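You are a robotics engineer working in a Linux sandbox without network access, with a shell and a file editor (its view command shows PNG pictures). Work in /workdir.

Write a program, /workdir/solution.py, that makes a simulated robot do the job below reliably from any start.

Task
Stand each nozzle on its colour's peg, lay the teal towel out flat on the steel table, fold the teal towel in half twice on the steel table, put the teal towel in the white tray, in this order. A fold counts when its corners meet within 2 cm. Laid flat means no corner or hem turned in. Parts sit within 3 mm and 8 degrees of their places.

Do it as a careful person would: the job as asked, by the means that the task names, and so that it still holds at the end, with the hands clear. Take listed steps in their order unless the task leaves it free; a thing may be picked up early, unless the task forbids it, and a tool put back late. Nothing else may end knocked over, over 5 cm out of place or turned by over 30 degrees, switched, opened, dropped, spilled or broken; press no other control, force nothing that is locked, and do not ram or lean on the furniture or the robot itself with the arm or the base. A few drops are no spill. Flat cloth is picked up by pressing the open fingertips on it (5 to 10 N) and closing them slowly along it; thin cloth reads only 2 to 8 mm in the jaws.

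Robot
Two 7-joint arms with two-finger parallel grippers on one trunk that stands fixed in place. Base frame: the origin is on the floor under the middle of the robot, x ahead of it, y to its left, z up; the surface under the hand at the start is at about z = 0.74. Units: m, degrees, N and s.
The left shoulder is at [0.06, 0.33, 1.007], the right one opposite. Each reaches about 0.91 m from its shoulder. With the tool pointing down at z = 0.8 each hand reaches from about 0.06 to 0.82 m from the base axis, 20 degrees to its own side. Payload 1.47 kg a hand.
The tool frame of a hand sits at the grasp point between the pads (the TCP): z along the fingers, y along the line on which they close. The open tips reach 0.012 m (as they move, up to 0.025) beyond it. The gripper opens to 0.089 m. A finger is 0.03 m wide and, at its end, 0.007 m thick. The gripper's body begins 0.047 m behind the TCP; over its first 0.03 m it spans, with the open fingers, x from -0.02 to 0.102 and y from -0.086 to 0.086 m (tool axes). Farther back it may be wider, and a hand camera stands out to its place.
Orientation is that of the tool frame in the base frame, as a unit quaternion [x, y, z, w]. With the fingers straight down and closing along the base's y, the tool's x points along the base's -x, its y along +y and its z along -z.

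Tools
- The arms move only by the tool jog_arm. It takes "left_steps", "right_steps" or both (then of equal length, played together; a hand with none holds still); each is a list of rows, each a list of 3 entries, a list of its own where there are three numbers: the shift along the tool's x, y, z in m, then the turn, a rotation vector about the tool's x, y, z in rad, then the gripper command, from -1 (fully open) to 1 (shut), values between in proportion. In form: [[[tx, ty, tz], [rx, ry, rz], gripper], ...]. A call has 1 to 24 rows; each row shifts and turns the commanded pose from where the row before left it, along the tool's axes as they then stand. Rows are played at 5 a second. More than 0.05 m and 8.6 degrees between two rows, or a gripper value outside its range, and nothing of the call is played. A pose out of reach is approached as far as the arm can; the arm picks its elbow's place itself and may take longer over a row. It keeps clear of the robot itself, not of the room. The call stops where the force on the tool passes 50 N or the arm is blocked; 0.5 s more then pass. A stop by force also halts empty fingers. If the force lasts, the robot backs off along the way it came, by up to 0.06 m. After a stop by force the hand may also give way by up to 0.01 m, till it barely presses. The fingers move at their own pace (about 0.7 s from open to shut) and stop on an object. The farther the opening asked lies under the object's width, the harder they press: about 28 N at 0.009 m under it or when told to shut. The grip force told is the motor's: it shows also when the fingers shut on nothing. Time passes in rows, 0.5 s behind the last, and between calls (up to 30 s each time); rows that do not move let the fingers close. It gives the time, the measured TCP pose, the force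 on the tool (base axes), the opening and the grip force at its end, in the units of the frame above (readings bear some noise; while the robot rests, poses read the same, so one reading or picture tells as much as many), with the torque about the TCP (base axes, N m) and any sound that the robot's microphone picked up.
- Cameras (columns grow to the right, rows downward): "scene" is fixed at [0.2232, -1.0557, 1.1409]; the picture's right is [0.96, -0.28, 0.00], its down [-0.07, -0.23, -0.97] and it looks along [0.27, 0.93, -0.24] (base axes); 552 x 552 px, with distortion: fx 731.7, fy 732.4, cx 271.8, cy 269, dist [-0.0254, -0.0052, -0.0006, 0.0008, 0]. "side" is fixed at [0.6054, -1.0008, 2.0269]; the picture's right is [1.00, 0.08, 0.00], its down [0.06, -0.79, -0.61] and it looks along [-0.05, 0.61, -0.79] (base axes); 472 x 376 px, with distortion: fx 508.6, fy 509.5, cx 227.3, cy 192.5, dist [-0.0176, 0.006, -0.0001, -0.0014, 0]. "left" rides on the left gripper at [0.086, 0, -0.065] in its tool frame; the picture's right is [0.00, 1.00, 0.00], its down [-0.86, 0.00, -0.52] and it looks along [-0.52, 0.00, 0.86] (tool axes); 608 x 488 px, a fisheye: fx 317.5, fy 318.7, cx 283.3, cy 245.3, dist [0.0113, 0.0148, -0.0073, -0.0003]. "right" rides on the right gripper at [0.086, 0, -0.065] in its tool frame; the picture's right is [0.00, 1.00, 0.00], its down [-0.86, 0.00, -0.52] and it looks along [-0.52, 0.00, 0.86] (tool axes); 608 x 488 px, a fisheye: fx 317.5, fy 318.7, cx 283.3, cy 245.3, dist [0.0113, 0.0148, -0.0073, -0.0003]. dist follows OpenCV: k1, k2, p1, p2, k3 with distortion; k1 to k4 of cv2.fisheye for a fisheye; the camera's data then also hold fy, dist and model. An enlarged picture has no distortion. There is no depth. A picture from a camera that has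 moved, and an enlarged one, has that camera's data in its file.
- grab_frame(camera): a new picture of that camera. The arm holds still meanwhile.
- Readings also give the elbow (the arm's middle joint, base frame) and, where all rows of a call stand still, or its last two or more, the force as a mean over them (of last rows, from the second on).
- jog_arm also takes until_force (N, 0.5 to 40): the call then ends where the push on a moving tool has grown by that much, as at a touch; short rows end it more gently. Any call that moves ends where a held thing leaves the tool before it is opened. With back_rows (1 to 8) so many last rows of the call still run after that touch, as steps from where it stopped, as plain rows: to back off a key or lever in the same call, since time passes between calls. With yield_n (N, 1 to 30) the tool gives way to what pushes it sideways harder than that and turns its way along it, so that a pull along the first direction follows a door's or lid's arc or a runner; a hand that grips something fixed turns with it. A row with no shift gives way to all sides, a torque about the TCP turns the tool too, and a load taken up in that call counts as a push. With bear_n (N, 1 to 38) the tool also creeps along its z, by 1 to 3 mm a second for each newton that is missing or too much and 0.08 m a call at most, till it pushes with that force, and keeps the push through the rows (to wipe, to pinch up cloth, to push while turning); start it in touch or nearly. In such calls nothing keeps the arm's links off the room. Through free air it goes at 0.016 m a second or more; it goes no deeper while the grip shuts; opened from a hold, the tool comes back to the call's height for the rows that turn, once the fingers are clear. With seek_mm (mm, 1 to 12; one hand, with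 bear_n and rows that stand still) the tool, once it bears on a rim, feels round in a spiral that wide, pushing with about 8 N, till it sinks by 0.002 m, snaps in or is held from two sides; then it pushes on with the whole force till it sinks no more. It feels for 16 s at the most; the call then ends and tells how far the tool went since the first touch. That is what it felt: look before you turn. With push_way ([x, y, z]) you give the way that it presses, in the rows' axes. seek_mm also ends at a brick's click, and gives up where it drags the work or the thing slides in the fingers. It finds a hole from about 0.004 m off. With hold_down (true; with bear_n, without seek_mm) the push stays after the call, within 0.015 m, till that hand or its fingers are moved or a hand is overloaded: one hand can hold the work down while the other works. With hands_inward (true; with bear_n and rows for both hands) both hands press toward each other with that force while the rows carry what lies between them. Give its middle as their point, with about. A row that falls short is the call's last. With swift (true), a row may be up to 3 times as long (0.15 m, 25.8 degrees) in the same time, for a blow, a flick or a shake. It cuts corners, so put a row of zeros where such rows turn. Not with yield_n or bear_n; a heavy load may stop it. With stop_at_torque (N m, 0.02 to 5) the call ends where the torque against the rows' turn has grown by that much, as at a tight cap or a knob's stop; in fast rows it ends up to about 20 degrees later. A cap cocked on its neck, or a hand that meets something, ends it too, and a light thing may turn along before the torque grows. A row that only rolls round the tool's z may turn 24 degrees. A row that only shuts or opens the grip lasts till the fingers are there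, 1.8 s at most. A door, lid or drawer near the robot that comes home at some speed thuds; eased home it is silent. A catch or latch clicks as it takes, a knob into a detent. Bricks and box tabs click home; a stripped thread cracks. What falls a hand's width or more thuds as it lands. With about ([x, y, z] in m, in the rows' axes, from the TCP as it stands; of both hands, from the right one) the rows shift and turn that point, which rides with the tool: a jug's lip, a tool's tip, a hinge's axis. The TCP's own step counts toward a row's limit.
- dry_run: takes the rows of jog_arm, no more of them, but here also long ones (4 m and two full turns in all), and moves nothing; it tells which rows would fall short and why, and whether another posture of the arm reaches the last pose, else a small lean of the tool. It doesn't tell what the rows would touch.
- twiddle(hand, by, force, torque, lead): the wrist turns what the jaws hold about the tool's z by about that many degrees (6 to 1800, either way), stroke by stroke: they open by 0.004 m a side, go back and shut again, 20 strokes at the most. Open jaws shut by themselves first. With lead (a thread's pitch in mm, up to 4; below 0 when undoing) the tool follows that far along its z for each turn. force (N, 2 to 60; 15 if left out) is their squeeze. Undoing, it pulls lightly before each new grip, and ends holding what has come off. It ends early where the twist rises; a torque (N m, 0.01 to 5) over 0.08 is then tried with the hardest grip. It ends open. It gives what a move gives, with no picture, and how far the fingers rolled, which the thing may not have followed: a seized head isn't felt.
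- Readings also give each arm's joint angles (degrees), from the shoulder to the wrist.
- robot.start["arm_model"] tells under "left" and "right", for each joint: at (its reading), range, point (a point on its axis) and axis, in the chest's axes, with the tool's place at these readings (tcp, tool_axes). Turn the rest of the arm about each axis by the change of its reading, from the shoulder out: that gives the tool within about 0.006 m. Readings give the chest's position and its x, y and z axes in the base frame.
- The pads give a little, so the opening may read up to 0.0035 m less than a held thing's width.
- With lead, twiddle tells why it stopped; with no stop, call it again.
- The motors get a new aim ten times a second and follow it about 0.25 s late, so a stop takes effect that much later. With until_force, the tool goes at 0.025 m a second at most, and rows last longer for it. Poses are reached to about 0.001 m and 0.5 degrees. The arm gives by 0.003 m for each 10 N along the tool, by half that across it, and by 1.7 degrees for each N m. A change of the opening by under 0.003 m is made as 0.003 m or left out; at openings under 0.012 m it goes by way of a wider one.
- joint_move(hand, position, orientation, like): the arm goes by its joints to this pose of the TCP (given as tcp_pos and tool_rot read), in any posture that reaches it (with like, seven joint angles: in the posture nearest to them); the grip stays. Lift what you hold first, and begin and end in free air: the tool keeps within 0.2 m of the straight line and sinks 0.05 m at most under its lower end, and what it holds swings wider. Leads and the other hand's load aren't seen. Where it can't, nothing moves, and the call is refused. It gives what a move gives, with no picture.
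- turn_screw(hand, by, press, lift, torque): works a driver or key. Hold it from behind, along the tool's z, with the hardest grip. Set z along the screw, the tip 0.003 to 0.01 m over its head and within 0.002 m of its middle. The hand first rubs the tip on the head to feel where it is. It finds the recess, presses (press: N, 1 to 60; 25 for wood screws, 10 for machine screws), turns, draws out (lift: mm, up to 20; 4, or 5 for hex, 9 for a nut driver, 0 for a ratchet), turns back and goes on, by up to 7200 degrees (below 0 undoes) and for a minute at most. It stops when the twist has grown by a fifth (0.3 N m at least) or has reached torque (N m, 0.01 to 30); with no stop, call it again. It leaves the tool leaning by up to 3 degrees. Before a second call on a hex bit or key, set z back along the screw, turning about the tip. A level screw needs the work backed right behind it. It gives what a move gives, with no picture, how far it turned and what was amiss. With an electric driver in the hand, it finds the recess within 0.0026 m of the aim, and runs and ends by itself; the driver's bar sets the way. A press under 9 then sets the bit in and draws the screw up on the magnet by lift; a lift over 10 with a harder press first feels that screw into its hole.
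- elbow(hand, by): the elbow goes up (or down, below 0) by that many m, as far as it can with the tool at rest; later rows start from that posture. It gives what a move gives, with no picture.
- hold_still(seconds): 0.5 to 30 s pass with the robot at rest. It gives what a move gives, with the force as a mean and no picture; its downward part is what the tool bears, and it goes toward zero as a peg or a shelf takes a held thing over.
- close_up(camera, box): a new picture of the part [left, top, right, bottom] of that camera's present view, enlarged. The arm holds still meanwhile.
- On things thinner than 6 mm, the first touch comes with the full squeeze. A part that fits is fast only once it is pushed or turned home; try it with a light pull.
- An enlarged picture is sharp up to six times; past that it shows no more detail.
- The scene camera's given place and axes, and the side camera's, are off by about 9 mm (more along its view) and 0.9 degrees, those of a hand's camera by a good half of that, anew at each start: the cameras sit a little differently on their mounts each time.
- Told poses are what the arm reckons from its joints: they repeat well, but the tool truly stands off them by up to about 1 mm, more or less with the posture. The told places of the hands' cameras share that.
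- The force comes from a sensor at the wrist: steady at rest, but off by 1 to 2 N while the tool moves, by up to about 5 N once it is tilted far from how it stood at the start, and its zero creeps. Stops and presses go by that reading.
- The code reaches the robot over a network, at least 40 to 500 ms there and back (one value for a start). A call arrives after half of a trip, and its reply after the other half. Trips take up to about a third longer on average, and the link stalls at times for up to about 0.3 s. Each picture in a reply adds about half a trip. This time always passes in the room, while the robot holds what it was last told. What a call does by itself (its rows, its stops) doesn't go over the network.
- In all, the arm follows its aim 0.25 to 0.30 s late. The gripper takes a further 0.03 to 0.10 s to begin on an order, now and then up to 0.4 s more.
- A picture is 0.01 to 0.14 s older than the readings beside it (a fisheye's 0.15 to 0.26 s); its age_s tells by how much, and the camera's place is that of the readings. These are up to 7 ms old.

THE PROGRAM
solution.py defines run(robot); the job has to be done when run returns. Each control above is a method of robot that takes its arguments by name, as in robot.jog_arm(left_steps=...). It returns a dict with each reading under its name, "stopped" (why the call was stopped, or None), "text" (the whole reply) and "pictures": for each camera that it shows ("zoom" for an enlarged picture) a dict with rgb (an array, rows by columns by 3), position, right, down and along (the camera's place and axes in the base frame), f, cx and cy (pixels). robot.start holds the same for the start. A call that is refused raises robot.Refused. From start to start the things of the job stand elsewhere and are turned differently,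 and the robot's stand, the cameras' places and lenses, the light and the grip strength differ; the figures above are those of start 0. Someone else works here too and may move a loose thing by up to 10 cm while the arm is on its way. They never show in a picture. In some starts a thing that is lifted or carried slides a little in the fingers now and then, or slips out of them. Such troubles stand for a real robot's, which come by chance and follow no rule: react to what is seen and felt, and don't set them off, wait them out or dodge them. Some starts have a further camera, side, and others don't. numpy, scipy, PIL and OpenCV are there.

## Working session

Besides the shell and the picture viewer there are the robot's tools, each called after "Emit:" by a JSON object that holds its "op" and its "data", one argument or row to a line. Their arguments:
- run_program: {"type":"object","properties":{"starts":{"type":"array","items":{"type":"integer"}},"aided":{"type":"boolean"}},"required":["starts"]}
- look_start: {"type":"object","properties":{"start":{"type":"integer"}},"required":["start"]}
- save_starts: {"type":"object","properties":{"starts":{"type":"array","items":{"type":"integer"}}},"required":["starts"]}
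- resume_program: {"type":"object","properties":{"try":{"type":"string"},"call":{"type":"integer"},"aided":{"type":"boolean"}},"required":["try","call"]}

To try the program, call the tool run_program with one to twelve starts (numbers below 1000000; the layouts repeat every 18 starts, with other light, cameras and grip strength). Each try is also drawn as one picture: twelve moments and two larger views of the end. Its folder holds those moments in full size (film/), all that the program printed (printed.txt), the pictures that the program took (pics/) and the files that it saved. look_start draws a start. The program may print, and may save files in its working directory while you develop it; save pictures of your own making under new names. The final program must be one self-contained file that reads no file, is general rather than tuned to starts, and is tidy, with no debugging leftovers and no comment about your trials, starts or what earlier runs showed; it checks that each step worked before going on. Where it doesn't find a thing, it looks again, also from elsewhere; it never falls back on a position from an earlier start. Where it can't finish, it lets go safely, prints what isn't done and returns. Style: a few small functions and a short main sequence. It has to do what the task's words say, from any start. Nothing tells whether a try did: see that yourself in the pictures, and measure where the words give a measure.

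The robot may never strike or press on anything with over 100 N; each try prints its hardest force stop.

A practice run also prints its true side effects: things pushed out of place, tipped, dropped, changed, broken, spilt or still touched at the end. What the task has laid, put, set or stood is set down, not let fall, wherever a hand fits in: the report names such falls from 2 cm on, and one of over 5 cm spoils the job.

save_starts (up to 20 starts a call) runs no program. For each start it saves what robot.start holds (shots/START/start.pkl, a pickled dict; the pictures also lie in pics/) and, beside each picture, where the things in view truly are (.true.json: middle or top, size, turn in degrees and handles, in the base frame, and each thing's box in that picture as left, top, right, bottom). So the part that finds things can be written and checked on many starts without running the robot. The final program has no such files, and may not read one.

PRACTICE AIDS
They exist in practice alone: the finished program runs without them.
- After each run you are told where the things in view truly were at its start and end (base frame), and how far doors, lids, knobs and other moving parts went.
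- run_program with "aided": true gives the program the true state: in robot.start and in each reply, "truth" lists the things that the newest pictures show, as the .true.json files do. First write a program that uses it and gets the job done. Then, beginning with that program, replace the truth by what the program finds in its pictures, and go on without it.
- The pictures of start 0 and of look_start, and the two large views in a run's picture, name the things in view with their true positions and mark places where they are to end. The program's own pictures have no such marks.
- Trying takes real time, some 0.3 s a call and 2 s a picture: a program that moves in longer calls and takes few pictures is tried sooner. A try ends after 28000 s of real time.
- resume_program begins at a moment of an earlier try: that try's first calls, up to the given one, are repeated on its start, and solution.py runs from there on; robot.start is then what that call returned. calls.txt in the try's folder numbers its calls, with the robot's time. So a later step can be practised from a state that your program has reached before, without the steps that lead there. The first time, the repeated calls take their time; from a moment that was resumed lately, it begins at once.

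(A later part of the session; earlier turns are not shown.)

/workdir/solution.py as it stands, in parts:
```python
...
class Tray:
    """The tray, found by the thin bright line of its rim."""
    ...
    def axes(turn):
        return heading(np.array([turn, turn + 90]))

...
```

```bash
cd /workdir && sed -n 480,900p solution.py
```

```text
    """The nozzle of this colour where it is loose on the table; None if it is not seen there."""
    peg = bench.pegs[colour]
    without = rod(peg, DISC_RADIUS + 0.003, DISC_Z - 0.003, DISC_Z), rod(peg, 0.007, DISC_Z, DISC_Z + PEG_HEIGHT + 0.002)
    seen = [Sighting(*fit_standing(view, outline), outline)
            for place, outline in view.blobs(colour, TABLE + BODY_MIDDLE, 1.2e-4, without)
            if bench.front - 0.02 < place[0] < bench.front + 0.55 and bench.middle - 0.3 < place[1] < bench.wall + 0.01]
    return min((one for one in seen if one.misfit < 0.004), key=lambda one: one.misfit, default=None)


def peg_is_bare(view, bench, colour):
    disc = bench.pegs[colour] + np.arange(0.002, 0.015, 0.002)[:, None, None] * heading(np.arange(0, 360, 10))
    return view.sample(view.mask(colour), disc, DISC_Z).mean() > 0.87


def plan_grasp(bench, place, others, z=GRIP_Z, gap=NOZZLE_GAP, yaws=range(60, 271, 15), tilts=range(-32, 33, 8)):
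    """The hand's (room, yaw, lean) that reaches a nozzle and keeps off its neighbours, the rack and the wall."""
    plans = []
    obstacles = [(other, 0.014) for other in others] + [(peg, 0.011 if z >= GRIP_Z else 0.02) for peg in bench.pegs.values()]
    for yaw, tilt in itertools.product(yaws, tilts):
        lean = tilt * heading(yaw)
        outline = attitude(yaw, lean).apply(HAND_OUTLINE) + (*place, z)
        room, body = bench.wall - outline[:, 1].max(), outline[4:]
        for other, radius in obstacles:
            offset = np.abs(heading(np.array([yaw, yaw + 90])) @ (other - place)) - [0.015, gap / 2 + 0.014]
            room = min(room, np.linalg.norm(np.maximum(offset, 0)) + min(offset.max(), 0) - radius,
                       np.maximum(distance(body[:, :2], other) - 0.03, body[:, 2] - TABLE - 0.055).min())
        room -= 0.05 * (not reaches("left", (*place, z + 0.03), lean))
        plans.append((min(room, 0.015) - 1e-5 * abs(yaw - 180) - 2e-4 * abs(tilt), yaw, lean))
    return max(plans, key=lambda plan: plan[0])


def has_nozzle(rig):
    return rig.aim["left"][6] < 0.015 and 0.02 < rig.width("left") < 0.031


def shut_on_nozzle(rig):
    rig.move({"left": [rig.pose("left", gap=gap) for gap in (0.032, 0.012)]})
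    return has_nozzle(rig)


def lift_nozzle(rig, place, z):
    """From the pose above it: go down around a nozzle, grip it and lift it over its neighbours."""
    rig.go("left", (*place, z + 0.035))
    rig.go("left", z=z, until_force=6)
    return (rig.place("left")[2] < z + 0.006 and shut_on_nozzle(rig)
            and rig.go("left", z=z + 0.058, step=0.03) and has_nozzle(rig))


def release_nozzle(rig):
    rig.go("left", gap=max(0.034, min(rig.aim["left"][6], NOZZLE_GAP)))
    rig.go("left", z=max(rig.aim["left"][2], GRIP_Z + 0.07))


def clear_spot(bench, others):
    """A place beside the rack where the hand has room to lean both ways."""
    x = min(bench.rack[0] + np.array([-0.09, 0.09]), key=lambda x: abs(x - 0.52))
    spots = [np.array([x, bench.wall - off]) for off in (0.22, 0.25, 0.28, 0.31)]
    return max(spots, key=lambda spot: min([0.075, *(distance(spot, other) for other in others)]))


def bring_out(rig, bench, place, others):
    """Take a fallen nozzle out of a tight place, by whatever grip there is room for."""
    room, yaw, lean = plan_grasp(bench, place, others, LYING_Z, 0.062)
    z = LYING_Z + 0.0002 * np.linalg.norm(lean)
    rig.go("left", (*(place - 0.01 * np.sin(np.radians(lean))), GRIP_Z + 0.06), yaw=yaw, lean=lean, gap=0.062, swift=True)
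    rig.go("left", z=z + 0.035)
    rig.go("left", z=z, until_force=6)
    shut_on_nozzle(rig)
    if rig.width("left") > 0.015 and rig.go("left", z=z + 0.058, step=0.03) and rig.go("left", clear_spot(bench, others)):
        rig.go("left", z=z + 0.02)
        rig.go("left", z=z, until_force=3)
    rig.go("left", gap=0.062)
    rig.go("left", z=GRIP_Z + 0.07)


def stand_up(rig, bench, place, axis, others):
    """Take a fallen nozzle to a clear spot, grip it anew with the hand leaning, and swing it upright."""
    aside = 0.007                                        # a grip so far off its middle tells the foot by its width
    room, yaw, lean = max((plan_grasp(bench, place - aside * heading(yaw), others, LYING_Z, 0.04, [yaw], [0])
                           for yaw in axis % 180 + np.array([0, 180]) if 20 < yaw < 310), key=lambda plan: plan[0])
    if room < -0.002:
        return bring_out(rig, bench, place, others)
    rig.go("left", (*(place - aside * heading(yaw)), GRIP_Z + 0.06), yaw=yaw, lean=lean, gap=0.04, swift=True)
    if not lift_nozzle(rig, place - aside * heading(yaw), LYING_Z):
        return
    tilts = (56, -32) if rig.width("left") > 0.025 else (-32, 56)
    x, y = clear_spot(bench, others)

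    def leaning(tilt, height, gap):
        cos, sin = heading(tilt)
        return rig.pose("left", (x, y + 0.002 - TIPS * sin, TABLE + height + TIPS * cos), yaw=270, lean=(0, tilt), gap=gap)

    if not (rig.go("left", (x, y + aside), yaw=270) and has_nozzle(rig)):
        return
    rig.ease("left", [leaning(tilt, 0.03, 0) for way in ((0, tilts[0]), tilts) for tilt in np.linspace(*way, 8)])
    rig.go("left", z=LYING_Z + 0.01)
    rig.go("left", z=LYING_Z - 0.002, until_force=3)
    rig.go("left", gap=0.036)
    rig.move({"left": [leaning(tilt, 0.002 + 0.015 * abs(heading(tilt)[1]), 0.036) for tilt in np.linspace(0, tilts[0], 8)[1:]]})
    if shut_on_nozzle(rig):
        rig.move({"left": [leaning(tilt, 0.034, 0.012) for tilt in np.linspace(*tilts, 7)]})
        rig.move({"left": [leaning(tilts[1], 0.014, 0.012)]}, until_force=3)
    rig.go("left", gap=0.04)
    rig.go("left", z=GRIP_Z + 0.13)
    rig.repose("left", rig.pose("left", (x, y - 0.03, 0.95), yaw=180, lean=(0, 0)), ELBOW_IN)


def pick_nozzle(rig, bench, colour, place, others):
    """Look again from just above, as it may have been moved or knocked over, and lift it; gives where it stood, or None."""
    for _ in range(4):
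        _, yaw, lean = plan_grasp(bench, place, others)
        rig.go("left", (*place, GRIP_Z + 0.06), yaw=yaw, lean=lean, gap=NOZZLE_GAP, swift=True)
        seen = find_nozzle(rig.look("left"), bench, colour)
        if seen is None:
            return None
        moved, place = distance(seen.place, place), seen.place
        if moved < 0.008:
            break
    else:
        return None
    if seen.misfit > 0.0009:
        yaw = 270 if reaches("left", (*(place - [0, 0.086]), GRIP_Z + 0.07), (0, 0)) else 200
        rig.go("left", (*(place + 0.086 * heading(yaw)), GRIP_Z + 0.07), yaw=yaw, lean=(0, 0), swift=True)   # camera over it
        view = rig.look("left")
        if (seen := find_nozzle(view, bench, colour)) is None:
            return None
        centre, size, turn = cv2.minAreaRect((view.on_plane(seen.outline, TABLE + 0.017) * 1000).astype(np.float32))
        centre, place = np.array(centre) / 1000, seen.place
        if view.sample(view.mask(colour), centre + 0.002 * heading(np.arange(0, 360, 45))[None], TABLE + 0.017).all():
            return stand_up(rig, bench, centre, turn + 90 * (size[0] < size[1]), others)
        _, yaw, lean = plan_grasp(bench, place, others)
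        rig.go("left", (*place, GRIP_Z + 0.06), yaw=yaw, lean=lean, swift=True)
    return place if lift_nozzle(rig, place, GRIP_Z) else None


def seat_nozzle(rig, place, peg):
    """Slide the nozzle, lifted from `place`, down its peg; one that will not go on is put back."""
    seated, start = GRIP_Z + DISC_Z - TABLE, rig.aim["left"][:2]
    if not (rig.go("left", start + peg - place) and has_nozzle(rig)):
        return False
    rig.go("left", z=seated + PEG_HEIGHT + 0.008)
    rig.go("left", z=seated - 0.005, until_force=5)
    if has_nozzle(rig) and rig.place("left")[2] > seated + 0.004:
        rig.play({"left": [rig.pose("left")]}, bear_n=8, seek_mm=7)
    if has_nozzle(rig) and rig.place("left")[2] > seated + 0.02:
        rig.move({"left": [rig.pose("left", z=GRIP_Z + 0.065), rig.pose("left", start, GRIP_Z + 0.065)]})
        rig.go("left", z=GRIP_Z - 0.005, until_force=3)
        return False
    return has_nozzle(rig)


def look_at_rack(rig, bench, shift=(0, 0)):
    pose = rig.pose("left", (*(bench.rack + shift - [0.06, 0]), 0.98), yaw=180, lean=(12, 0), gap=OPEN)
    if not rig.move({"left": [pose]}, swift=True):
        rig.repose("left", pose, ELBOW_IN)
    return rig.look("left")


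def find_loose(rig, bench, view, colours):
    """Sightings of these nozzles; for those that do not show in the view, the table is searched from elsewhere."""
    loose = {}
    for shift in (None, (0.12, -0.03), (0.08, -0.22), (-0.04, -0.12), (0.03, 0.05)):
        view = look_at_rack(rig, bench, shift) if shift else view
        loose.update({colour: seen for colour in colours - set(loose) if (seen := find_nozzle(view, bench, colour))})
        if len(loose) == len(colours):
            break
    return loose


def place_nozzles(rig, bench):
    """Seat the nozzles, standing ones with the most room first; gives the colours of those that are not seated."""
    seated, tries = set(), dict.fromkeys(COLOURS, 0)
    while True:
        view = look_at_rack(rig, bench)
        bare = {colour for colour in COLOURS if peg_is_bare(view, bench, colour)}
        seated -= bare
        loose = len(seated) < len(COLOURS) and find_loose(rig, bench, view, set(COLOURS) - seated)
        if not loose or min(tries[colour] for colour in loose) >= 12:
            return sorted(bare.union(loose or ()))
        others = {colour: [seen.place for name, seen in loose.items() if name != colour] for colour in loose}
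        colour = min(loose, key=lambda name: (tries[name] // 3 + 2 * (loose[name].misfit > 0.0011),
                                              -plan_grasp(bench, loose[name].place, others[name])[0]))
        tries[colour] += 1
        place = pick_nozzle(rig, bench, colour, loose[colour].place, others[colour])
        if place is not None and seat_nozzle(rig, place, bench.pegs[colour]):
            seated.add(colour)
        release_nozzle(rig)


# ---------------------------------------------------------------- seeing the towel and the tray

CELL = 0.002
GRID = np.stack(np.meshgrid(np.arange(0.2, 1.1, CELL), np.arange(-0.7, 0.7, CELL), indexing="ij"), -1)
CLOTH_Z = TABLE + 0.002
Tip = namedtuple("Tip", "place inward flaw")
Hem = namedtuple("Hem", "left right inward")


def look_down(rig, bench, shift):
    """Both cameras' views of the middle of the table."""
    x, y = bench.front + 0.10 + shift[0], bench.middle + shift[1]
    rig.move({hand: [rig.pose(hand, (x, y + 0.15 * side, 1.05), yaw=180 * side, lean=(20, -8 * side), gap=OPEN)]
              for hand, side in SIDE.items()}, swift=True)
    return [rig.look(hand) for hand in HANDS]


def cloth_in(view, points):
    return view.sample(view.mask("teal").astype(np.float32), points, CLOTH_Z) > 0.5


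def straightest(points, outward):
    """The line (normal, offset) on which most of these outline points lie, its normal near `outward`."""
    normals = heading(bearing(outward) + np.arange(-15, 15.1, 0.5))
    offsets = points @ normals.T
    votes = np.exp(-((offsets[:, None] - offsets) / CELL) ** 2).sum(1)
    point, turn = np.unravel_index(votes.argmax(), votes.shape)
    return normals[turn], offsets[point, turn] + CELL / 2


class Towel:
    """The towel's outline on the table top, as far as all views agree on it."""

    def __init__(self, views):
        self.views = views
        seen = np.all([cloth_in(view, GRID) for view in views], 0).astype(np.uint8)
        outlines = cv2.findContours(seen, cv2.RETR_EXTERNAL, cv2.CHAIN_APPROX_NONE)[0]
        outline = max(outlines, key=cv2.contourArea, default=np.zeros((1, 1, 2), np.int32))
        self.mask = cv2.drawContours(np.zeros_like(seen), [outline], 0, 1, cv2.FILLED)
        self.outline = GRID[outline[:, 0, 1], outline[:, 0, 0]]
        self.area = self.mask.sum() * CELL ** 2
        centre, size, turn = cv2.minAreaRect((self.outline * 1000).astype(np.float32))
        self.centre, self.size = np.array(centre) / 1000, np.sort(size)[::-1] / 1000
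        self.along = heading((turn + 90 * (size[0] < size[1])) % 180)       # the long side, pointing left
        self.across = np.array([self.along[1], -self.along[0]])             # the short side, pointing away

    def covers(self, points):
        cells = np.clip(np.round((points - GRID[0, 0]) / CELL).astype(int), 0, np.array(self.mask.shape) - 1)
        return self.mask[cells[..., 0], cells[..., 1]] > 0

    def tips(self):
        """The outline's points; the flaw (degrees) is small for a square corner between straight hems."""
        ring = ndimage.gaussian_filter1d(self.outline, 0.8, axis=0, mode="wrap")
        run = np.cumsum(distance(ring, np.roll(ring, 1, 0)))
        marks = np.arange(0, run[-1], CELL)
        ring = np.stack([np.interp(marks, run, part, period=run[-1]) for part in ring.T], 1) if len(marks) else ring
        ahead, behind = (np.array([bearing(np.roll(ring, way * count, 0) - ring) for count in (6, 12, 20)]) for way in (-1, 1))
        angles = (behind - ahead) % 360
        sharpness = angles[:2].mean(0)
        tips = []
        for i in np.flatnonzero((sharpness == ndimage.minimum_filter1d(sharpness, 21, mode="wrap")) & (angles[1] < 135)):
            bends = sum(abs(wrapped(leg[0, i] - leg[2, i])) for leg in (ahead, behind))
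            flaw = np.abs(angles[:, i] - [104, 97, 94]).mean() + 0.5 * bends
            tips.append(Tip(ring[i], heading(ahead[1, i] + angles[1, i] / 2), flaw))
        return tips

    def edge(self, point, inward):
        """Where the cloth begins on the way through a point near its outline."""
        line = point + np.arange(-0.012, 0.06, 0.001)[:, None] * inward
        return line[self.covers(line).argmax()]

    def boxed(self, left, far):
        """A point of the box around the outline; `left` and `far` run from -1 to 1."""
        return self.centre + self.size / 2 * (left, far) @ [self.along, self.across]

    def squared(self, left, far):
        """Where the two edges at a corner would meet, and the way from there along the short one."""
        outward = np.array([left * self.along, far * self.across])
        nearby = self.outline[((self.outline - self.centre) @ outward.T > self.size / 2 - 0.15).all(1)]
        normals, offsets = zip(*(straightest(nearby, way) for way in outward))
        return np.linalg.solve(normals, offsets), heading(bearing(normals[0]) + 90 * left * far)

    def lack(self, left, far):
        """The outline's point nearest to where a corner of the whole towel belongs, and the way on to there."""
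        start, way = self.squared(left, -far)
        place = start + WIDTH * way
        reached = self.outline[distance(self.outline, place).argmin()]
        return reached, (place - reached) * (not self.covers(place))

    def bluntness(self, far):
        """By how much the outline falls short of the corners of the far (1) or near (-1) hem."""
        return max(np.linalg.norm(self.lack(left, far)[1]) for left in (1, -1))

    def rounding(self, far):
        """By how much the outline cuts the corners between its own edges, at the far (1) or near (-1) hem."""
        return max(distance(self.outline, self.squared(left, far)[0]).min() for left in (1, -1))

    def is_open(self):
        """Whether the towel lies as a rectangle of its full length, with no more than flaps turned in."""
        return self.area > max(0.68 * LENGTH * WIDTH, 0.8 * self.size.prod()) and abs(self.size[0] - LENGTH) < 0.03

    def is_flat(self, slack):
        """Whether the towel shows four sharp corners and the whole length of each hem."""
        if not self.is_open() or self.area < 0.95 * LENGTH * WIDTH:
            return False
        corners = np.array([self.squared(left, far)[0] for left, far in ((1, 1), (-1, 1), (-1, -1), (1, -1))])
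        shortfalls = [LENGTH, WIDTH] * 2 - distance(corners, np.roll(corners, -1, 0))
        return max(*shortfalls, self.rounding(1), self.rounding(-1)) < slack

    def measures(self, shape):
        """Whether the outline is a rectangle of this shape."""
        return np.abs(self.size - [shape.length, shape.width]).max() < shape.slack and self.area > shape.fill * self.size.prod()

    def notch(self):
        """How far the outline stays from the near right corner of its box."""
        return distance(self.outline, min((self.boxed(left, far) for left in (1, -1) for far in (1, -1)), key=sum)).min()

    def hem_from(self, tip, way):
        """The long hem that leaves a corner to its left (`way` 1) or right (-1), if all of it lies free there."""
        offsets = self.outline - tip.place
        turns = wrapped(bearing(offsets) - bearing(tip.inward) - 45 * way)
        near = (np.abs(turns) < 20) & (np.abs(np.linalg.norm(offsets, axis=1) - 0.07) < 0.04)
        if tip.flaw > 35 or near.sum() < 20:
            return None
        along, outward = heading(bearing(tip.inward) + 45 * way + np.median(turns[near]) + np.array([0, 90 * way]))
        close = offsets[np.abs(offsets @ outward) < 0.04]
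        along, outward = heading(bearing(close[(close @ (along + 0.8 * outward)).argmax()]) + np.array([0, 90 * way]))
        length = (close @ along).max()
        ends = sorted([tip.place, tip.place + length * along], key=lambda end: -end[1])
        inside, outside = (self.covers(np.linspace(*ends, 20)[2:-2] + off * outward).mean() for off in (-0.02, 0.02))
        if -0.035 < length - LENGTH < 0.015 and inside > 0.9 and outside < 0.7:
            return Hem(*ends, -outward)
        return None

    def long_hem(self, far):
        """The open towel's far (1) or near (-1) hem; of one in two layers, the hem of the longer, upper one, or None."""
        if self.is_open():
            return Hem(self.boxed(1, far), self.boxed(-1, far), -far * self.across)
        tips = [tip for tip in self.tips() if tip.place[0] < self.outline[:, 0].min() + 0.012]
        return next((hem for tip in tips for way in (1, -1) if (hem := self.hem_from(tip, way)) and hem.inward[0] > 0), None)


class Tray:
    """The tray, found by the thin bright line of its rim."""

    def __init__(self, view):
        level = np.log(view.sample(view.balanced.mean(-1), GRID, RIM_Z) + 0.05)
        lines = np.minimum(cv2.morphologyEx(level, cv2.MORPH_TOPHAT, np.ones((5, 5), np.uint8)), 0.15)
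        lines = cv2.GaussianBlur(lines - cv2.blur(lines, (9, 9)), (0, 0), 0.8)
        score, self.centre, self.turn = max((self.match(lines, turn) for turn in np.arange(-45, 46, 1.5)),
                                            key=lambda match: match[0])
        self.found = score > 0.022

    @staticmethod
    def axes(turn):
        return heading(np.array([turn, turn + 90]))

    def match(self, lines, turn):
        corners = np.array([[1, 1], [1, -1], [-1, -1], [-1, 1]]) * TRAY / 2 @ self.axes(turn)
        cells = np.round((corners[:, ::-1] / CELL + 92) * 16).astype(np.int32)
        stencil = cv2.polylines(np.zeros((185, 185), np.uint8), [cells], True, 255, 1, cv2.LINE_AA, 4).astype(np.float32)
        scores = cv2.filter2D(lines, -1, stencil / stencil.sum(), borderType=cv2.BORDER_CONSTANT)
        return scores.max(), GRID[np.unravel_index(scores.argmax(), scores.shape)], turn

    def outside(self, points):
        """How far points lie outside the rim; below 0 inside it."""
        return (np.abs((points - self.centre) @ self.axes(self.turn).T) - TRAY / 2).max(-1)


# ---------------------------------------------------------------- handling cloth

TOUCH_Z = TABLE + TIPS          # TCP height at which the fingertips meet the table
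ANY_PLEAT, ONE_LAYER, TWO_LAYERS = (0.0007, OPEN), (0.0015, 0.0038), (0.00355, 0.0095)     # what the shut jaws read
# `closing` and `camera` are the bearings of the jaws' line and, roughly, of the side that the camera is to be on.
# The hand moves by `drift` while the jaws close from `gap`; `tilt` raises the fingertip that `closing` points to.
Grip = namedtuple("Grip", "place closing camera gap drift tilt", defaults=(0, 0.04, np.zeros(2), 0))


def grip_pose(rig, hand, grip, z):
    """The pose for a grip, leaning only about the jaws' line so that both fingertips stay level."""
    point, closing, tilt = (*grip.place, TOUCH_Z), grip.closing, grip.tilt * heading(grip.closing)
    need = reaching_lean(hand, point) * (not reaches(hand, point, tilt))
    if need.any():
        closing = bearing(need) + 90 + np.clip(wrapped(closing - bearing(need) - 90, 180), -55, 55)
    yaws = SIDE[hand] * ((SIDE[hand] * (closing + 90) - 25) % 180 + np.array([25, 205]))
    yaw = max((yaw for yaw in yaws if abs(yaw) < 305), key=lambda yaw: -heading(yaw) @ heading(grip.camera))
    lean = tilt + (heading(yaw) * (need @ need) / (need @ heading(yaw)) if need.any() else 0)
    return rig.pose(hand, grip.place - TIPS * np.sin(np.radians(lean)), z, yaw, lean, grip.gap)


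def can_pinch(bench, tray, hand, grip):
    """Whether the hand reaches the place, with its fingertips on the table and clear of the rack and the tray's rim."""
    prints = grip.place + np.array(list(itertools.product((-1, 1), repeat=2))) * (grip.gap / 2 + 0.007, 0.015) @ Tray.axes(grip.closing)
    outside = tray.outside(prints)
    return (prints[:, 0].min() > bench.front - 0.01 and np.linalg.norm(reaching_lean(hand, (*grip.place, TOUCH_Z))) < 22
            and (not tray.found or outside.min() > 0.005 or outside.max() < -0.005)
            and min(distance(prints, peg).min() for peg in bench.pegs.values()) > 0.037)


def holds(rig, hand):
    return rig.aim[hand][6] == 0 and rig.width(hand) > ANY_PLEAT[0]


def still_there(rig, hand, towel, place):
    patch = place + np.stack(np.meshgrid(*[np.arange(-0.04, 0.041, CELL)] * 2), -1)
    changed = np.mean(cloth_in(rig.look(hand), patch) != towel.covers(patch))
    return changed < 0.25


def finger_reach(gap):
    """How far the fingertips reach beyond the TCP at this opening."""
    return TIPS - 0.059 + np.sqrt(0.059 ** 2 - (gap / 2 - 0.0075) ** 2)


def closing_stroke(rig, hand, grip, press):
    """The poses in which fingertips that touch the cloth close along it, while the wrist reads this upward force."""
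    level = rig.aim[hand][2] - finger_reach(grip.gap) - np.clip(0.00055 * (press - rig.force(hand)[2]), -0.002, 0.005)
    return [rig.pose(hand, rig.aim[hand][:2] + (1 - gap / grip.gap) * grip.drift, level + finger_reach(gap), gap=gap)
            for gap in np.linspace(grip.gap, 0, round(grip.gap / 0.0065) + 1)]


def pinch(rig, towel, grips, press=6, widths=ANY_PLEAT):
    """Press the open fingertips on the cloth (N), close them along it and lift a little; tells whether all hold such a width."""
    above = {hand: grip_pose(rig, hand, grip, TOUCH_Z + 0.09) for hand, grip in grips.items()}
    rig.move({hand: [pose] for hand, pose in above.items()}, swift=True)
    if not all(distance(rig.place(hand), above[hand][:3]) < 0.006 and still_there(rig, hand, towel, grip.place)
               for hand, grip in grips.items()):
        return False
    rig.move({hand: [rig.pose(hand, z=TOUCH_Z + 0.02)] for hand in grips})
    wanted = {hand: rig.force(hand)[2] + press for hand in grips}
    rig.move({hand: [rig.pose(hand, z=TABLE + finger_reach(grip.gap) - 0.001)] for hand, grip in grips.items()}, until_force=12)
    if all(rig.place(hand)[2] < TOUCH_Z + 0.016 for hand in grips):
```

```bash
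cd /workdir && sed -n 900,1388p solution.py
```

```text
    if all(rig.place(hand)[2] < TOUCH_Z + 0.016 for hand in grips):
        strokes = {hand: closing_stroke(rig, hand, grip, wanted[hand]) for hand, grip in grips.items()}
        rig.move({hand: stroke + stroke[-1:] for hand, stroke in strokes.items()})
        if min(rig.width(hand) for hand in grips) > widths[0]:
            rig.move({hand: [rig.pose(hand, z=rig.aim[hand][2] + 0.02)] for hand in grips}, step=0.01)
            if all(widths[0] < rig.width(hand) < widths[1] for hand in grips):
                return True
        rig.move({hand: stroke[::-1] for hand, stroke in strokes.items()}, step=0.005)      # stroke the pleats out again
    let_go(rig, grips, max(grip.gap for grip in grips.values()))
    return False


def let_go(rig, hands, gap=0.035):
    rig.move({hand: [rig.pose(hand, gap=gap)] for hand in hands})
    rig.move({hand: [rig.pose(hand, z=max(rig.aim[hand][2] + 0.03, TOUCH_Z + 0.09))] for hand in hands})


def park(rig, bench, hand):
    rig.move({hand: [rig.pose(hand, (0.38, bench.middle + 0.37 * SIDE[hand], 1.08), yaw=180 * SIDE[hand], lean=(0, 0))]},
             swift=True)


def span_of(rig):
    return distance(rig.place("left"), rig.place("right"))


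def carry(rig, span, y, stations, yaws=None, **options):
    """Move both hands abreast, `span` apart about y, through (x, height) stations; tells whether both still hold."""
    rig.move({hand: [rig.reaching(hand, (x, y + SIDE[hand] * span / 2, TOUCH_Z + height), yaw=yaws and yaws[hand])
                     for x, height in stations] for hand in HANDS}, **options)
    return all(holds(rig, hand) for hand in HANDS)


def trail(rig, bench, hand, yaw=None):
    """Hang the towel from one pinch and draw it across the table, so that its farthest corner trails behind."""
    side = SIDE[hand]
    rig.move({OTHER[hand]: [rig.pose(OTHER[hand], z=max(rig.aim[OTHER[hand]][2], 0.9), gap=OPEN)]})
    park(rig, bench, OTHER[hand])
    start = np.array([bench.front + 0.13, np.clip(-0.15 * side, bench.middle - 0.15, bench.middle + 0.15), TOUCH_Z + 0.47])
    rig.move({hand: [rig.pose(hand, z=max(rig.aim[hand][2], TOUCH_Z + 0.15)), rig.reaching(hand, start, yaw=yaw)]})
    if holds(rig, hand):
        rest, swung = rig.pose(hand), rig.pose(hand, start + [-0.03, 0.12 * side, 0.03])
        rig.play({hand: [swung, swung, rest, rest] * 2 + [swung, rest] * 3 + [rest] * 4}, swift=True)
    rig.move({hand: [rig.reaching(hand, start + (x, y * side, z)) for x, y, z in ((0.05, 0.15, -0.12), (0.13, 0.4, -0.24))]})


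def put_down(rig, bench, hand):
    """End a trail: lower the pinch to the table and let go of it."""
    rig.move({hand: [rig.reaching(hand, (bench.front + 0.28, bench.middle + 0.17 * SIDE[hand], TOUCH_Z + 0.02))]})
    let_go(rig, [hand])
    park(rig, bench, hand)


def set_down(rig, bench):
    """Bring whatever cloth is still held down onto the middle of the table, and let go of it."""
    hands = [hand for hand in HANDS if holds(rig, hand)]
    if len(hands) == 2:
        carry(rig, min(span_of(rig), 0.3), bench.middle, [(bench.front + 0.2, 0.01)])
    elif hands:
        trail(rig, bench, hands[0])
        put_down(rig, bench, hands[0])
    let_go(rig, HANDS)


# ---------------------------------------------------------------- the tray

def look_at_tray(rig, bench):
    for x, y in ((0.11, -0.27), (0.16, -0.17), (0.05, -0.33)):
        rig.go("right", (bench.front + x, bench.middle + y, 1.04), yaw=-180, lean=(20, 0), gap=OPEN, swift=True)
        view = rig.look("right")
        tray = Tray(view)
        if tray.found:
            return tray, view
    raise Unfinished("the tray was not found")


def slide_tray(rig, bench, tray, shift, turn):
    """Take the tray by the middle of its left rim, slide it along y and turn it."""
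    start, end = (tray.centre + [0, y] + TRAY[1] / 2 * heading(tray.turn + angle + 90) for y, angle in ((0, 0), (shift, turn)))
    z = TOUCH_Z + 0.01
    rig.move({"right": [grip_pose(rig, "right", Grip(start, tray.turn + 90, gap=0.026), z + 0.07)]}, swift=True)
    rig.go("right", z=z + 0.022)
    if rig.go("right", z=z, until_force=5) and rig.go("right", gap=0) and holds(rig, "right"):
        rig.go("right", end, yaw=rig.aim["right"][3] + turn, until_force=8)
        bench.tray_moved += np.array([shift, turn]) * min(1, distance(start, rig.place("right")[:2]) / distance(start, end))
    let_go(rig, ["right"], 0.026)


def tray_overlap(bench, tray):
    """How far the tray reaches into the place where the towel is to be spread."""
    return tray.centre[1] + TRAY / 2 @ np.abs(Tray.axes(tray.turn)[:, 1]) - (bench.middle - LENGTH / 2 - 0.037)


def make_room(rig, bench):
    for _ in range(4):
        tray, _ = look_at_tray(rig, bench)
        if tray_overlap(bench, tray) < 0.015:
            return
        park(rig, bench, "left")
        slide_tray(rig, bench, tray, min(bench.middle - LENGTH / 2 - 0.037 - TRAY[1] / 2 - tray.centre[1], -0.002), -tray.turn)


def put_tray_back(rig, bench):
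    """Undo the robot's own moves of the tray."""
    for _ in range(4):
        if abs(bench.tray_moved[0]) < 0.01:
            return
        slide_tray(rig, bench, look_at_tray(rig, bench)[0], *-bench.tray_moved)
    if abs(bench.tray_moved[0]) > 0.03:
        raise Unfinished("the tray could not be put back")

# ---------------------------------------------------------------- spreading the towel

# (x from the table's front edge, height): the edge strokes the trailing cloth smooth as it is drawn up over it.
OVER_EDGE = ((-0.04, 0.33), (-0.04, 0.13), (0.05, 0.09))
LANDING = ((-0.075, 0.07), (-0.015, 0.03), (0, 0.008))       # (x from the end, height)
BLUNT = 0.0145                  # an outline that falls shorter of a corner than this has something turned in there
WIDEST_FLAP = 0.09              # that the fingers can push out
TIME_LIMIT = 5000               # s on the robot's clock, after which the towel is given up


def tip_grip(tip, way):
    """A pleat just inside a corner, closing along the hem on one side of it (`way` 1 or -1)."""
    return Grip(tip.place + 0.03 * heading(bearing(tip.inward) + 12 * way), bearing(tip.inward) + 45 * way, bearing(-tip.inward))


def pinch_tip(rig, towel, hand, tip, way):
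    """Pinch a corner; gives the yaw at which the cloth leaves the jaws toward the other hand, or None."""
    if not pinch(rig, towel, {hand: tip_grip(tip, way)}):
        return None
    yaw = SIDE[hand] * (rig.aim[hand][3] - bearing(tip.inward)) - 90
    return SIDE[hand] * np.clip(wrapped(yaw - 165) + 165, 60, 280)


def first_tip(bench, tray, towel, tried):
    """What looks most like a corner, or else the cloth's middle: (hand, tip, way)."""
    depth = ndimage.distance_transform_edt(towel.mask * (GRID[..., 0] > bench.front))
    middle = Tip(GRID[np.unravel_index(depth.argmax(), depth.shape)] - [0.03, 0], heading(0), 60)
    options = [(tip.flaw + 30 * distance(tip.place, SHOULDER[hand][:2]) + 25 * sum(distance(p, tip.place) < 0.03 for p in tried)
                + way * (-1) ** len(tried), hand, tip, way) for tip in [*towel.tips(), middle] for hand in HANDS for way in (1, -1)
               if can_pinch(bench, tray, hand, tip_grip(tip, way))]
    if not options:
        raise Unfinished("no part of the towel is within reach")
    return min(options, key=lambda option: option[0])[1:]


def take_trailing_tip(rig, bench, tray, hand):
    """Pinch the corner that trails behind the other hand; gives the yaw as pinch_tip does, or None."""
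    anchor = rig.place(OTHER[hand])[:2]
    for way in (1, -1, 1):
        rig.go(hand, (bench.front + 0.05, bench.middle + 0.12 * SIDE[hand], 1.02), yaw=180 * SIDE[hand], lean=(20, 0),
               gap=OPEN, swift=True)
        towel = Towel([rig.look(hand)])
        tips = [tip for tip in towel.tips() if can_pinch(bench, tray, hand, tip_grip(tip, way))
                and SIDE[hand] * (tip.place[1] - anchor[1]) > 0.1]
        tip = max(tips, key=lambda tip: distance(tip.place, anchor) - 0.0007 * tip.flaw, default=None)
        if tip is None or not holds(rig, OTHER[hand]) or distance(tip_grip(tip, way).place, anchor) < 0.16:
            return None
        if yaw := pinch_tip(rig, towel, hand, tip, way):
            return yaw
    return None


def stretch_and_lay(rig, bench, yaws, end, slack, least=0, tuck=0):
    """Lift the towel by both pinches, draw it taut and lay it down so far from the edge; tells whether both kept hold."""
    station = [(bench.front + 0.12, 0.33)]
    rig.move({hand: [rig.pose(hand, z=max(rig.aim[hand][2], TOUCH_Z + 0.08))] for hand in HANDS})
    if carry(rig, max(least - 0.02, 0.22), bench.middle, station, yaws) and carry(rig, 0.46, bench.middle, station, until_force=2.5):
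        span = max(span_of(rig), least) - slack
        stations = [(bench.front + x, height) for x, height in OVER_EDGE] + [(bench.front + end + x, height) for x, height in LANDING]
        y = bench.middle + max(span / 2 - 0.205, 0)         # the right hand comes down beside the tray
        if (carry(rig, span, y, stations[:2]) and carry(rig, span, y, stations[2:-1], step=0.03)
                and carry(rig, span - 2 * tuck, y, stations[-1:], step=0.012, until_force=10)):
            return True
    set_down(rig, bench)
    return False


def lay_by_diagonal(rig, bench, tray, towel, tried):
    """Take a corner and the one that trails behind it; laid down by these two, the towel shows a long hem."""
    first, tip, way = first_tip(bench, tray, towel, tried)
    tried.append(tip.place)
    park(rig, bench, OTHER[first])
    yaws = {first: pinch_tip(rig, towel, first, tip, way)}
    if not yaws[first]:
        return
    trail(rig, bench, first, yaws[first])
    yaws[OTHER[first]] = holds(rig, first) and take_trailing_tip(rig, bench, tray, OTHER[first])
    if not yaws[OTHER[first]]:
        park(rig, bench, OTHER[first])
        put_down(rig, bench, first)
    elif stretch_and_lay(rig, bench, yaws, 0.255, 0.02):
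        let_go(rig, HANDS)


def hem_grips(bench, tray, towel, hem, attempt):
    """A pleat at each end of a long hem, as near as the hands can get; None if they cannot take it."""
    along, grips = unit(hem.left - hem.right), {}
    for hand, end in zip(HANDS, (hem.left, hem.right)):
        inward = -SIDE[hand] * along
        side = towel.edge(end + 0.018 * hem.inward, inward) - 0.018 * hem.inward
        options = (Grip(towel.edge(side + inset * inward, hem.inward) + 0.014 * hem.inward, bearing(along), drift=0.02 * inward)
                   for inset in np.array([0.032, 0.045, 0.06]) + 0.004 * attempt)
        grips[hand] = next((grip for grip in options if can_pinch(bench, tray, hand, grip)), None)
    return grips if all(grips.values()) and abs(bearing(along) - 90) < 50 else None


def lay_by_hem(rig, bench, tray, towel, far, attempt):
    """Lift the towel by a long hem, lay it down with the other one trailing and stroke the pleats out.

    Taken by its near hem the towel turns over, and that hem comes down as a flap on top. Tells whether it was lifted.
    """
    grips = hem_grips(bench, tray, towel, towel.long_hem(far), attempt)
    if not (grips and pinch(rig, towel, grips, 5, ANY_PLEAT if attempt else ONE_LAYER)):
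        return False
    turn = 90 - bearing(grips["right"].drift)
    yaws = {hand: SIDE[hand] * np.clip(SIDE[hand] * (rig.aim[hand][3] + turn), 30, 305) for hand in HANDS}
    end, tuck = (0.275, 0.008) if far > 0 else (0.22, 0)
    if stretch_and_lay(rig, bench, yaws, end, 0.008, span_of(rig), tuck):
        strokes = {}
        for hand, grip in grips.items():
            start = rig.aim[hand][:2] + TIPS * np.sin(np.radians(rig.aim[hand][4:6]))
            strokes[hand] = [grip_pose(rig, hand, Grip(start + [0, SIDE[hand] * travel], 90, gap=gap), TOUCH_Z - 0.002)
                             for travel, gap in [(0, 0), *np.linspace((0, 0), (0.024 + tuck, grip.gap), 6)]]
        rig.move(strokes)
        let_go(rig, HANDS, grips["left"].gap)
    return True


def plough_pose(rig, hand, start, way, gap, height):
    """The jaws open by `gap` along `way`, the rear fingertip at `start` and this high, the front one a little higher."""
    tilt = 1.5
    tips = finger_reach(gap) + gap / 2 * np.radians(tilt)
    return grip_pose(rig, hand, Grip(start + gap / 2 * way, bearing(way), gap=gap, tilt=tilt), TABLE + tips + height)


def plough(rig, bench, tray, towel, far):
    """Push out what lies turned over on top at a hem's corners: one finger pins the cloth while the other opens."""
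    strokes = {}
    for hand, side in SIDE.items():
        reached, lack = towel.lack(side, far)
        way = far * towel.across if far * unit(lack) @ towel.across > 0.82 else unit(lack)
        depth, inward = lack @ way, -side * towel.along - far * towel.across
        start = reached - (depth + 0.012) * way + 0.016 * (inward - (inward @ way) * way)
        gap = min(2 * depth + 0.035, 0.085)
        while gap > 0.03 and not can_pinch(bench, tray, hand, Grip(start + gap / 2 * way, bearing(way), gap=gap)):
            gap -= 0.005
        if BLUNT - 0.002 < np.linalg.norm(lack) < WIDEST_FLAP and gap > 0.03:
            strokes[hand] = start, way, gap
    if strokes:
        for height, options in ((0.07, {"swift": True}), (0.02, {}), (-0.003, {"step": 0.006})):
            rig.move({hand: [plough_pose(rig, hand, start, way, 0, height)] for hand, (start, way, _) in strokes.items()}, **options)
        rig.move({hand: [plough_pose(rig, hand, start, way, share * gap, -0.003) for share in np.linspace(0.1, 1, 10)]
                  for hand, (start, way, gap) in strokes.items()})
        rig.move({hand: [rig.pose(hand, z=TOUCH_Z + 0.08)] for hand in strokes})


def lies_clear(bench, tray, towel):
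    """Whether the towel lies crosswise on the bare table."""
    return (towel.along[1] > 0.8 and towel.outline[:, 0].min() > bench.front - 0.005
            and min(distance(towel.outline, peg).min() for peg in bench.pegs.values()) > 0.024
            and (not tray.found or tray.outside(towel.outline).min() > 0))


def find_towel(rig, bench):
    """The towel and the tray as both hands see them; where they see no cloth, they look from elsewhere."""
    for shift in ((0, 0), (0.12, 0), (0, 0.1), (0, -0.12)):
        views = look_down(rig, bench, shift)
        towel = Towel(views)
        if towel.area > 0.005:
            return towel, Tray(views[1])
    raise Unfinished("the towel was not found on the table")


def since(moves, *kinds):
    """The moves made after the last one of these kinds."""
    return list(itertools.takewhile(lambda move: move not in kinds, reversed(moves)))


def next_move(towel, moves):
    """What to do to the towel as it lies, after these moves."""
    flips = since(moves, "diagonal").count("flip")
    if not towel.is_open():
        promising = moves[-1:] == ["diagonal"] or (flips < 3 and towel.area > 0.6 * LENGTH * WIDTH)
        return "flip" if promising and towel.long_hem(-1) else "diagonal"
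    smoothings, ploughings = since(moves, "flip", "diagonal").count("smooth"), since(moves, "flip", "diagonal", "smooth")
    if towel.bluntness(1) > BLUNT:
        if len(ploughings) < (1 if smoothings else 4) and towel.bluntness(1) < WIDEST_FLAP:
            return "plough far"
        if not smoothings and towel.rounding(-1) > 0.02:
            return "smooth"
    elif smoothings and towel.bluntness(-1) > BLUNT and ploughings.count("plough near") < 2:
        return "plough near"
    elif smoothings < 3:
        return "smooth"
    return "flip" if flips < 5 else "diagonal"


def spread(rig, bench):
    """Work on the towel, a move at a time, till it lies flat."""
    tried, moves, misses = [], [], 0
    while rig.reading["clock"] < TIME_LIMIT:
        towel, tray = find_towel(rig, bench)
        if towel.is_flat(0.009 + 0.001 * min(moves.count("smooth"), 4)) and lies_clear(bench, tray, towel):
            return towel
        if tray.found and tray_overlap(bench, tray) > 0.03 and tray.outside(towel.outline).min() > 0.01:
            make_room(rig, bench)
            continue
        move = next_move(towel, moves) if misses < 3 else "diagonal"
        if move == "diagonal":
            lay_by_diagonal(rig, bench, tray, towel, tried)
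        elif move.startswith("plough"):
            plough(rig, bench, tray, towel, 1 if move == "plough far" else -1)
        elif not lay_by_hem(rig, bench, tray, towel, 1 if move == "smooth" else -1, misses):
            misses += 1
            continue
        moves.append(move)
        misses = 0
    raise Unfinished("the towel could not be laid flat")


# ---------------------------------------------------------------- folding
# A fold is made by lifting the towel at its middle, so that both halves hang. Drawn up over the table's front edge
# from there, the layers close on each other evenly. Layers that lie askew show as an outline too large or too ragged.

Shape = namedtuple("Shape", "length width slack fill")      # `fill`: the least share of its box that an outline covers
SHEET = Shape(LENGTH, WIDTH, 0.014, 0.9)
STRIP, NEAT_STRIP = Shape(0.394, 0.138, 0.014, 0.9), Shape(0.394, 0.138, 0.008, 0.935)
PACKET, NEAT_PACKET = Shape(0.21, 0.145, 0.03, 0.75), Shape(0.199, 0.14, 0.0065, 0.955)
NEAT_IN_TRAY = NEAT_PACKET._replace(length=0.203, width=0.143)      # lying higher, it looks larger
NOTCH = 0.0105                  # a neat packet's outline comes so near to the place where the four corners belong
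MIDDLE_PINCHES = ((0.01, 0.058), (0, 0.046), (0.02, 0.07), (0.005, 0.052), (0.015, 0.064), (0.01, 0.04))    # toward the hems, gap
SCOOPS = ((0.02, 0.03, 0.015, 9), (0.036, 0.05, 0.0125, 4))         # how much of the fold is taken, gap, drift, press


def draw_over_edge(rig, bench, ends, yaw, hanging, tray=None):
    """Lift a pinched fold, draw it up over the edge, lay it down at {hand: end} and let go of it."""
    turn, floor, rim = (tray.turn, 0.004, 0.02) if tray else (0, 0, 0)
    way = heading(turn)
    edges = {hand: end - way * (end[0] - bench.front) / way[0] for hand, end in ends.items()}
    stages = ((edges, 0.035, [(0.06, hanging + 0.03)]),
              (edges, 0.04, [(-0.035, hanging + 0.03), (-0.035, rim + 0.06), (0.03, rim + 0.04)]),
              (ends, 0.02, [(-0.03, rim + 0.03), (0, floor + 0.014)]))
    rig.move({hand: [rig.pose(hand, z=TOUCH_Z + hanging + 0.03)] for hand in ends}, step=0.03)
    for origins, step, stations in stages:
        if all(holds(rig, hand) for hand in ends):
            rig.move({hand: [rig.reaching(hand, (*(origin + travel * way), TOUCH_Z + height), yaw=SIDE[hand] * yaw + turn)
                             for travel, height in stations] for hand, origin in origins.items()}, step=step)
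    if not all(holds(rig, hand) for hand in ends):
        return set_down(rig, bench)
    rig.move({hand: [rig.pose(hand, gap=0.017)] for hand in ends})
    rig.move({hand: [rig.pose(hand, end + 0.022 * way, TOUCH_Z + floor + height) for height in (0.04, 0.09)]
              for hand, end in ends.items()}, step=0.025)


def fold_lengthwise(rig, bench, tray, towel, attempt):
    """Bring the long hems together; they come to lie toward the robot."""
    grips = {}
    for hand, side in SIDE.items():
        middle = np.mean([towel.edge(towel.boxed(0.75 * side, far), -far * towel.across) for far in (1, -1)], 0)
        end = towel.edge(middle + 0.125 * side * towel.size[0] * towel.along, -side * towel.along)
        options = (Grip(end - inset * side * towel.along, bearing(towel.across), 90 * side)
                   for inset in np.array([0.022, 0.04, 0.06]) + 0.008 * attempt)
        grips[hand] = next((grip for grip in options if can_pinch(bench, tray, hand, grip)), None)
    if all(grips.values()) and pinch(rig, towel, grips):
        ends = {hand: np.array([bench.front + 0.17, bench.middle + side * span_of(rig) / 2]) for hand, side in SIDE.items()}
        draw_over_edge(rig, bench, ends, 270, WIDTH / 2)


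def draw_packet(rig, bench, tray=None):
    """Lay what the right hand holds by its second fold on the table, or in the tray."""
    end = tray.centre + 0.078 * heading(tray.turn) if tray else np.array([bench.front + 0.205, bench.middle - 0.11])
    draw_over_edge(rig, bench, {"right": end}, 90, LENGTH / 2, tray)


def fold_across(rig, bench, tray, towel, attempt):
    """Bring the strip's ends together; they come to lie toward the robot."""
    middle = np.mean([towel.edge(towel.boxed(side, 0), -side * towel.along) for side in (1, -1)], 0)
    aside, gap = MIDDLE_PINCHES[attempt]
    grip = Grip(middle - aside * towel.across, bearing(towel.along), gap=gap)
    park(rig, bench, "left")
    if pinch(rig, towel, {"right": grip}, 8.5, TWO_LAYERS):
        draw_packet(rig, bench)


def fold_twice(rig, bench, towel):
    """Fold the flat towel, checking its outline after each fold; tells whether it has become a packet."""
    tray = Tray(towel.views[1])
    for fold, before, after in ((fold_lengthwise, SHEET, NEAT_STRIP), (fold_across, STRIP, PACKET)):
        for attempt in range(6):
            fold(rig, bench, tray, towel, attempt)
            towel, tray = find_towel(rig, bench)
            if not towel.measures(before):
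                break
        if not towel.measures(after):
            return False
    return True


def find_packet(rig, bench):
    """The folded towel, the tray, and whether the one lies in the other."""
    tray, view = look_at_tray(rig, bench)
    packet = Towel([view])
    inside = tray.outside(packet.outline).max() < 0
    return packet if inside else find_towel(rig, bench)[0], tray, inside


def scoop(rig, bench, tray, packet, attempt):
    """Take the packet by its fold, with one fingertip on it and one beyond it; tells whether all layers are held."""
    inward = -packet.along * np.sign(packet.along[0])
    fold = packet.edge(packet.centre - inward * packet.size[0] / 2, inward)
    depth, gap, drift, press = SCOOPS[attempt % len(SCOOPS)]
    grip = Grip(fold + (depth - gap / 2) * inward, bearing(inward), 90, gap, drift * inward)
    park(rig, bench, "left")
    return can_pinch(bench, tray, "right", grip) and pinch(rig, packet, {"right": grip}, press, TWO_LAYERS)


def put_in_tray(rig, bench):
    """Draw the packet over the edge till its layers lie square, then into the tray; tells whether it lies square there."""
    draws = misses = 0
    while True:
        packet, tray, inside = find_packet(rig, bench)
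        neat = draws > 0 and packet.measures(NEAT_IN_TRAY if inside else NEAT_PACKET) and packet.notch() < NOTCH
        if neat and inside:
            return True
        if draws >= 12 + neat or misses >= 4 or not packet.measures(PACKET):
            return False
        if scoop(rig, bench, tray, packet, misses):
            draw_packet(rig, bench, tray if neat else None)
            draws, misses = draws + 1, 0
        else:
            misses += 1


# ---------------------------------------------------------------- the job

def tell(rig, news):
    print(f"{rig.reading['clock']:5.0f} s: {news}")


def spread_fold_stow(rig, bench):
    """One go at the towel, from however it lies; tells whether it ends neatly folded in the tray."""
    towel = spread(rig, bench)
    tell(rig, "the towel lies flat")
    if not fold_twice(rig, bench, towel):
        return False
    tell(rig, "the towel is folded twice")
    return put_in_tray(rig, bench)


def do_towel(rig, bench):
    """Start over till the towel has come out neat, or there is no time for another go."""
    while rig.reading["clock"] < TIME_LIMIT - 500:
        try:
            if spread_fold_stow(rig, bench):
                return tell(rig, "the towel lies square in the tray")
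            tell(rig, "the layers lie askew, starting over")
        except rig.robot.Refused as reason:
            tell(rig, f"a move was refused ({reason}), starting over")
            set_down(rig, bench)
    raise Unfinished("the towel did not stay neatly folded")


def withdraw(rig):
    """Set down a nozzle that is still held, and take the hands clear."""
    if has_nozzle(rig):
        rig.go("left", z=LYING_Z, until_force=3)
    let_go(rig, HANDS)
    rig.move({hand: [HOME[hand]] for hand in HANDS}, swift=True)


def run(robot):
    rig = Rig(robot)
    to_do = ["nozzles on their pegs", "towel laid flat, folded twice and put in the tray", "tray in its place"]
    try:
        bench = survey(rig)
        if left_over := place_nozzles(rig, bench):
            raise Unfinished("these nozzles are not seated: " + ", ".join(left_over))
        tell(rig, to_do.pop(0))
        try:
            make_room(rig, bench)
            do_towel(rig, bench)
            to_do.pop(0)
        finally:
            put_tray_back(rig, bench)
            to_do.pop()
    except (Unfinished, robot.Refused) as reason:
        tell(rig, f"stopped, as {reason}. Not done: {'; '.join(to_do)}")
    withdraw(rig)
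```

```bash
cd /workdir/dev && tail -c 200 p6_cloth.py | cat -A | tail -5; head -3 p7_spread.py | cat -A | cut -c1-100; cat build.py; awk '{ if (length($0)>130) print FILENAME": "FNR": "length($0) }' /workdir/solution.py
```

```text
            return$
        slide_tray(rig, bench, look_at_tray(rig, bench)[0], *-bench.tray_moved)$
    if abs(bench.tray_moved[0]) > 0.03:$
        raise Unfinished("the tray could not be put back")$
$
# ---------------------------------------------------------------- spreading the towel$
$
# (x from the table's front edge, height): the edge strokes the trailing cloth smooth as it is drawn
import sys, glob, re
final = '--final' in sys.argv
extra = [a for a in sys.argv[1:] if a.endswith('.py')]
src = ''.join(open(f).read() for f in sorted(glob.glob('/workdir/dev/p[0-9]*.py')))
if final:
    src = ''.join(l for l in src.splitlines(True) if not l.rstrip().endswith('#D')).rstrip() + '\n'
else:
    src += ''.join('\n' + open(f).read() for f in extra)
    if 'def run(' not in src: src += '\ndef run(robot): pass\n'
    src += '\n' + open('/workdir/dev/dbg.py').read()
    open('/workdir/dev/sol.py', 'w').write(src)
if '--lib' not in sys.argv: open('/workdir/solution.py', 'w').write(src)
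compile(src, 's', 'exec')
/workdir/solution.py: 861: 136
/workdir/solution.py: 1039: 131
/workdir/solution.py: 1067: 133
/workdir/solution.py: 1069: 134
/workdir/solution.py: 1151: 133
```

```bash
cd /workdir/dev && echo "" >> p6_cloth.py && python - <<'E'
import re
def sub(f,a,b):
    s=open(f).read(); assert s.count(a)==1,(f,a); open(f,'w').write(s.replace(a,b))
sub('p6_cloth.py',"""    prints = grip.place + np.array(list(itertools.product((-1, 1), repeat=2))) * (grip.gap / 2 + 0.007, 0.015) @ Tray.axes(grip.closing)
""","""    corners = np.array(list(itertools.product((-1, 1), repeat=2))) * (grip.gap / 2 + 0.007, 0.015)
    prints = grip.place + corners @ Tray.axes(grip.closing)
""")
E
sed -n '1039p;1067p;1069p;1151p' /workdir/solution.py
```

```text
                + way * (-1) ** len(tried), hand, tip, way) for tip in [*towel.tips(), middle] for hand in HANDS for way in (1, -1)
    if carry(rig, max(least - 0.02, 0.22), bench.middle, station, yaws) and carry(rig, 0.46, bench.middle, station, until_force=2.5):
        stations = [(bench.front + x, height) for x, height in OVER_EDGE] + [(bench.front + end + x, height) for x, height in LANDING]
            rig.move({hand: [plough_pose(rig, hand, start, way, 0, height)] for hand, (start, way, _) in strokes.items()}, **options)
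```

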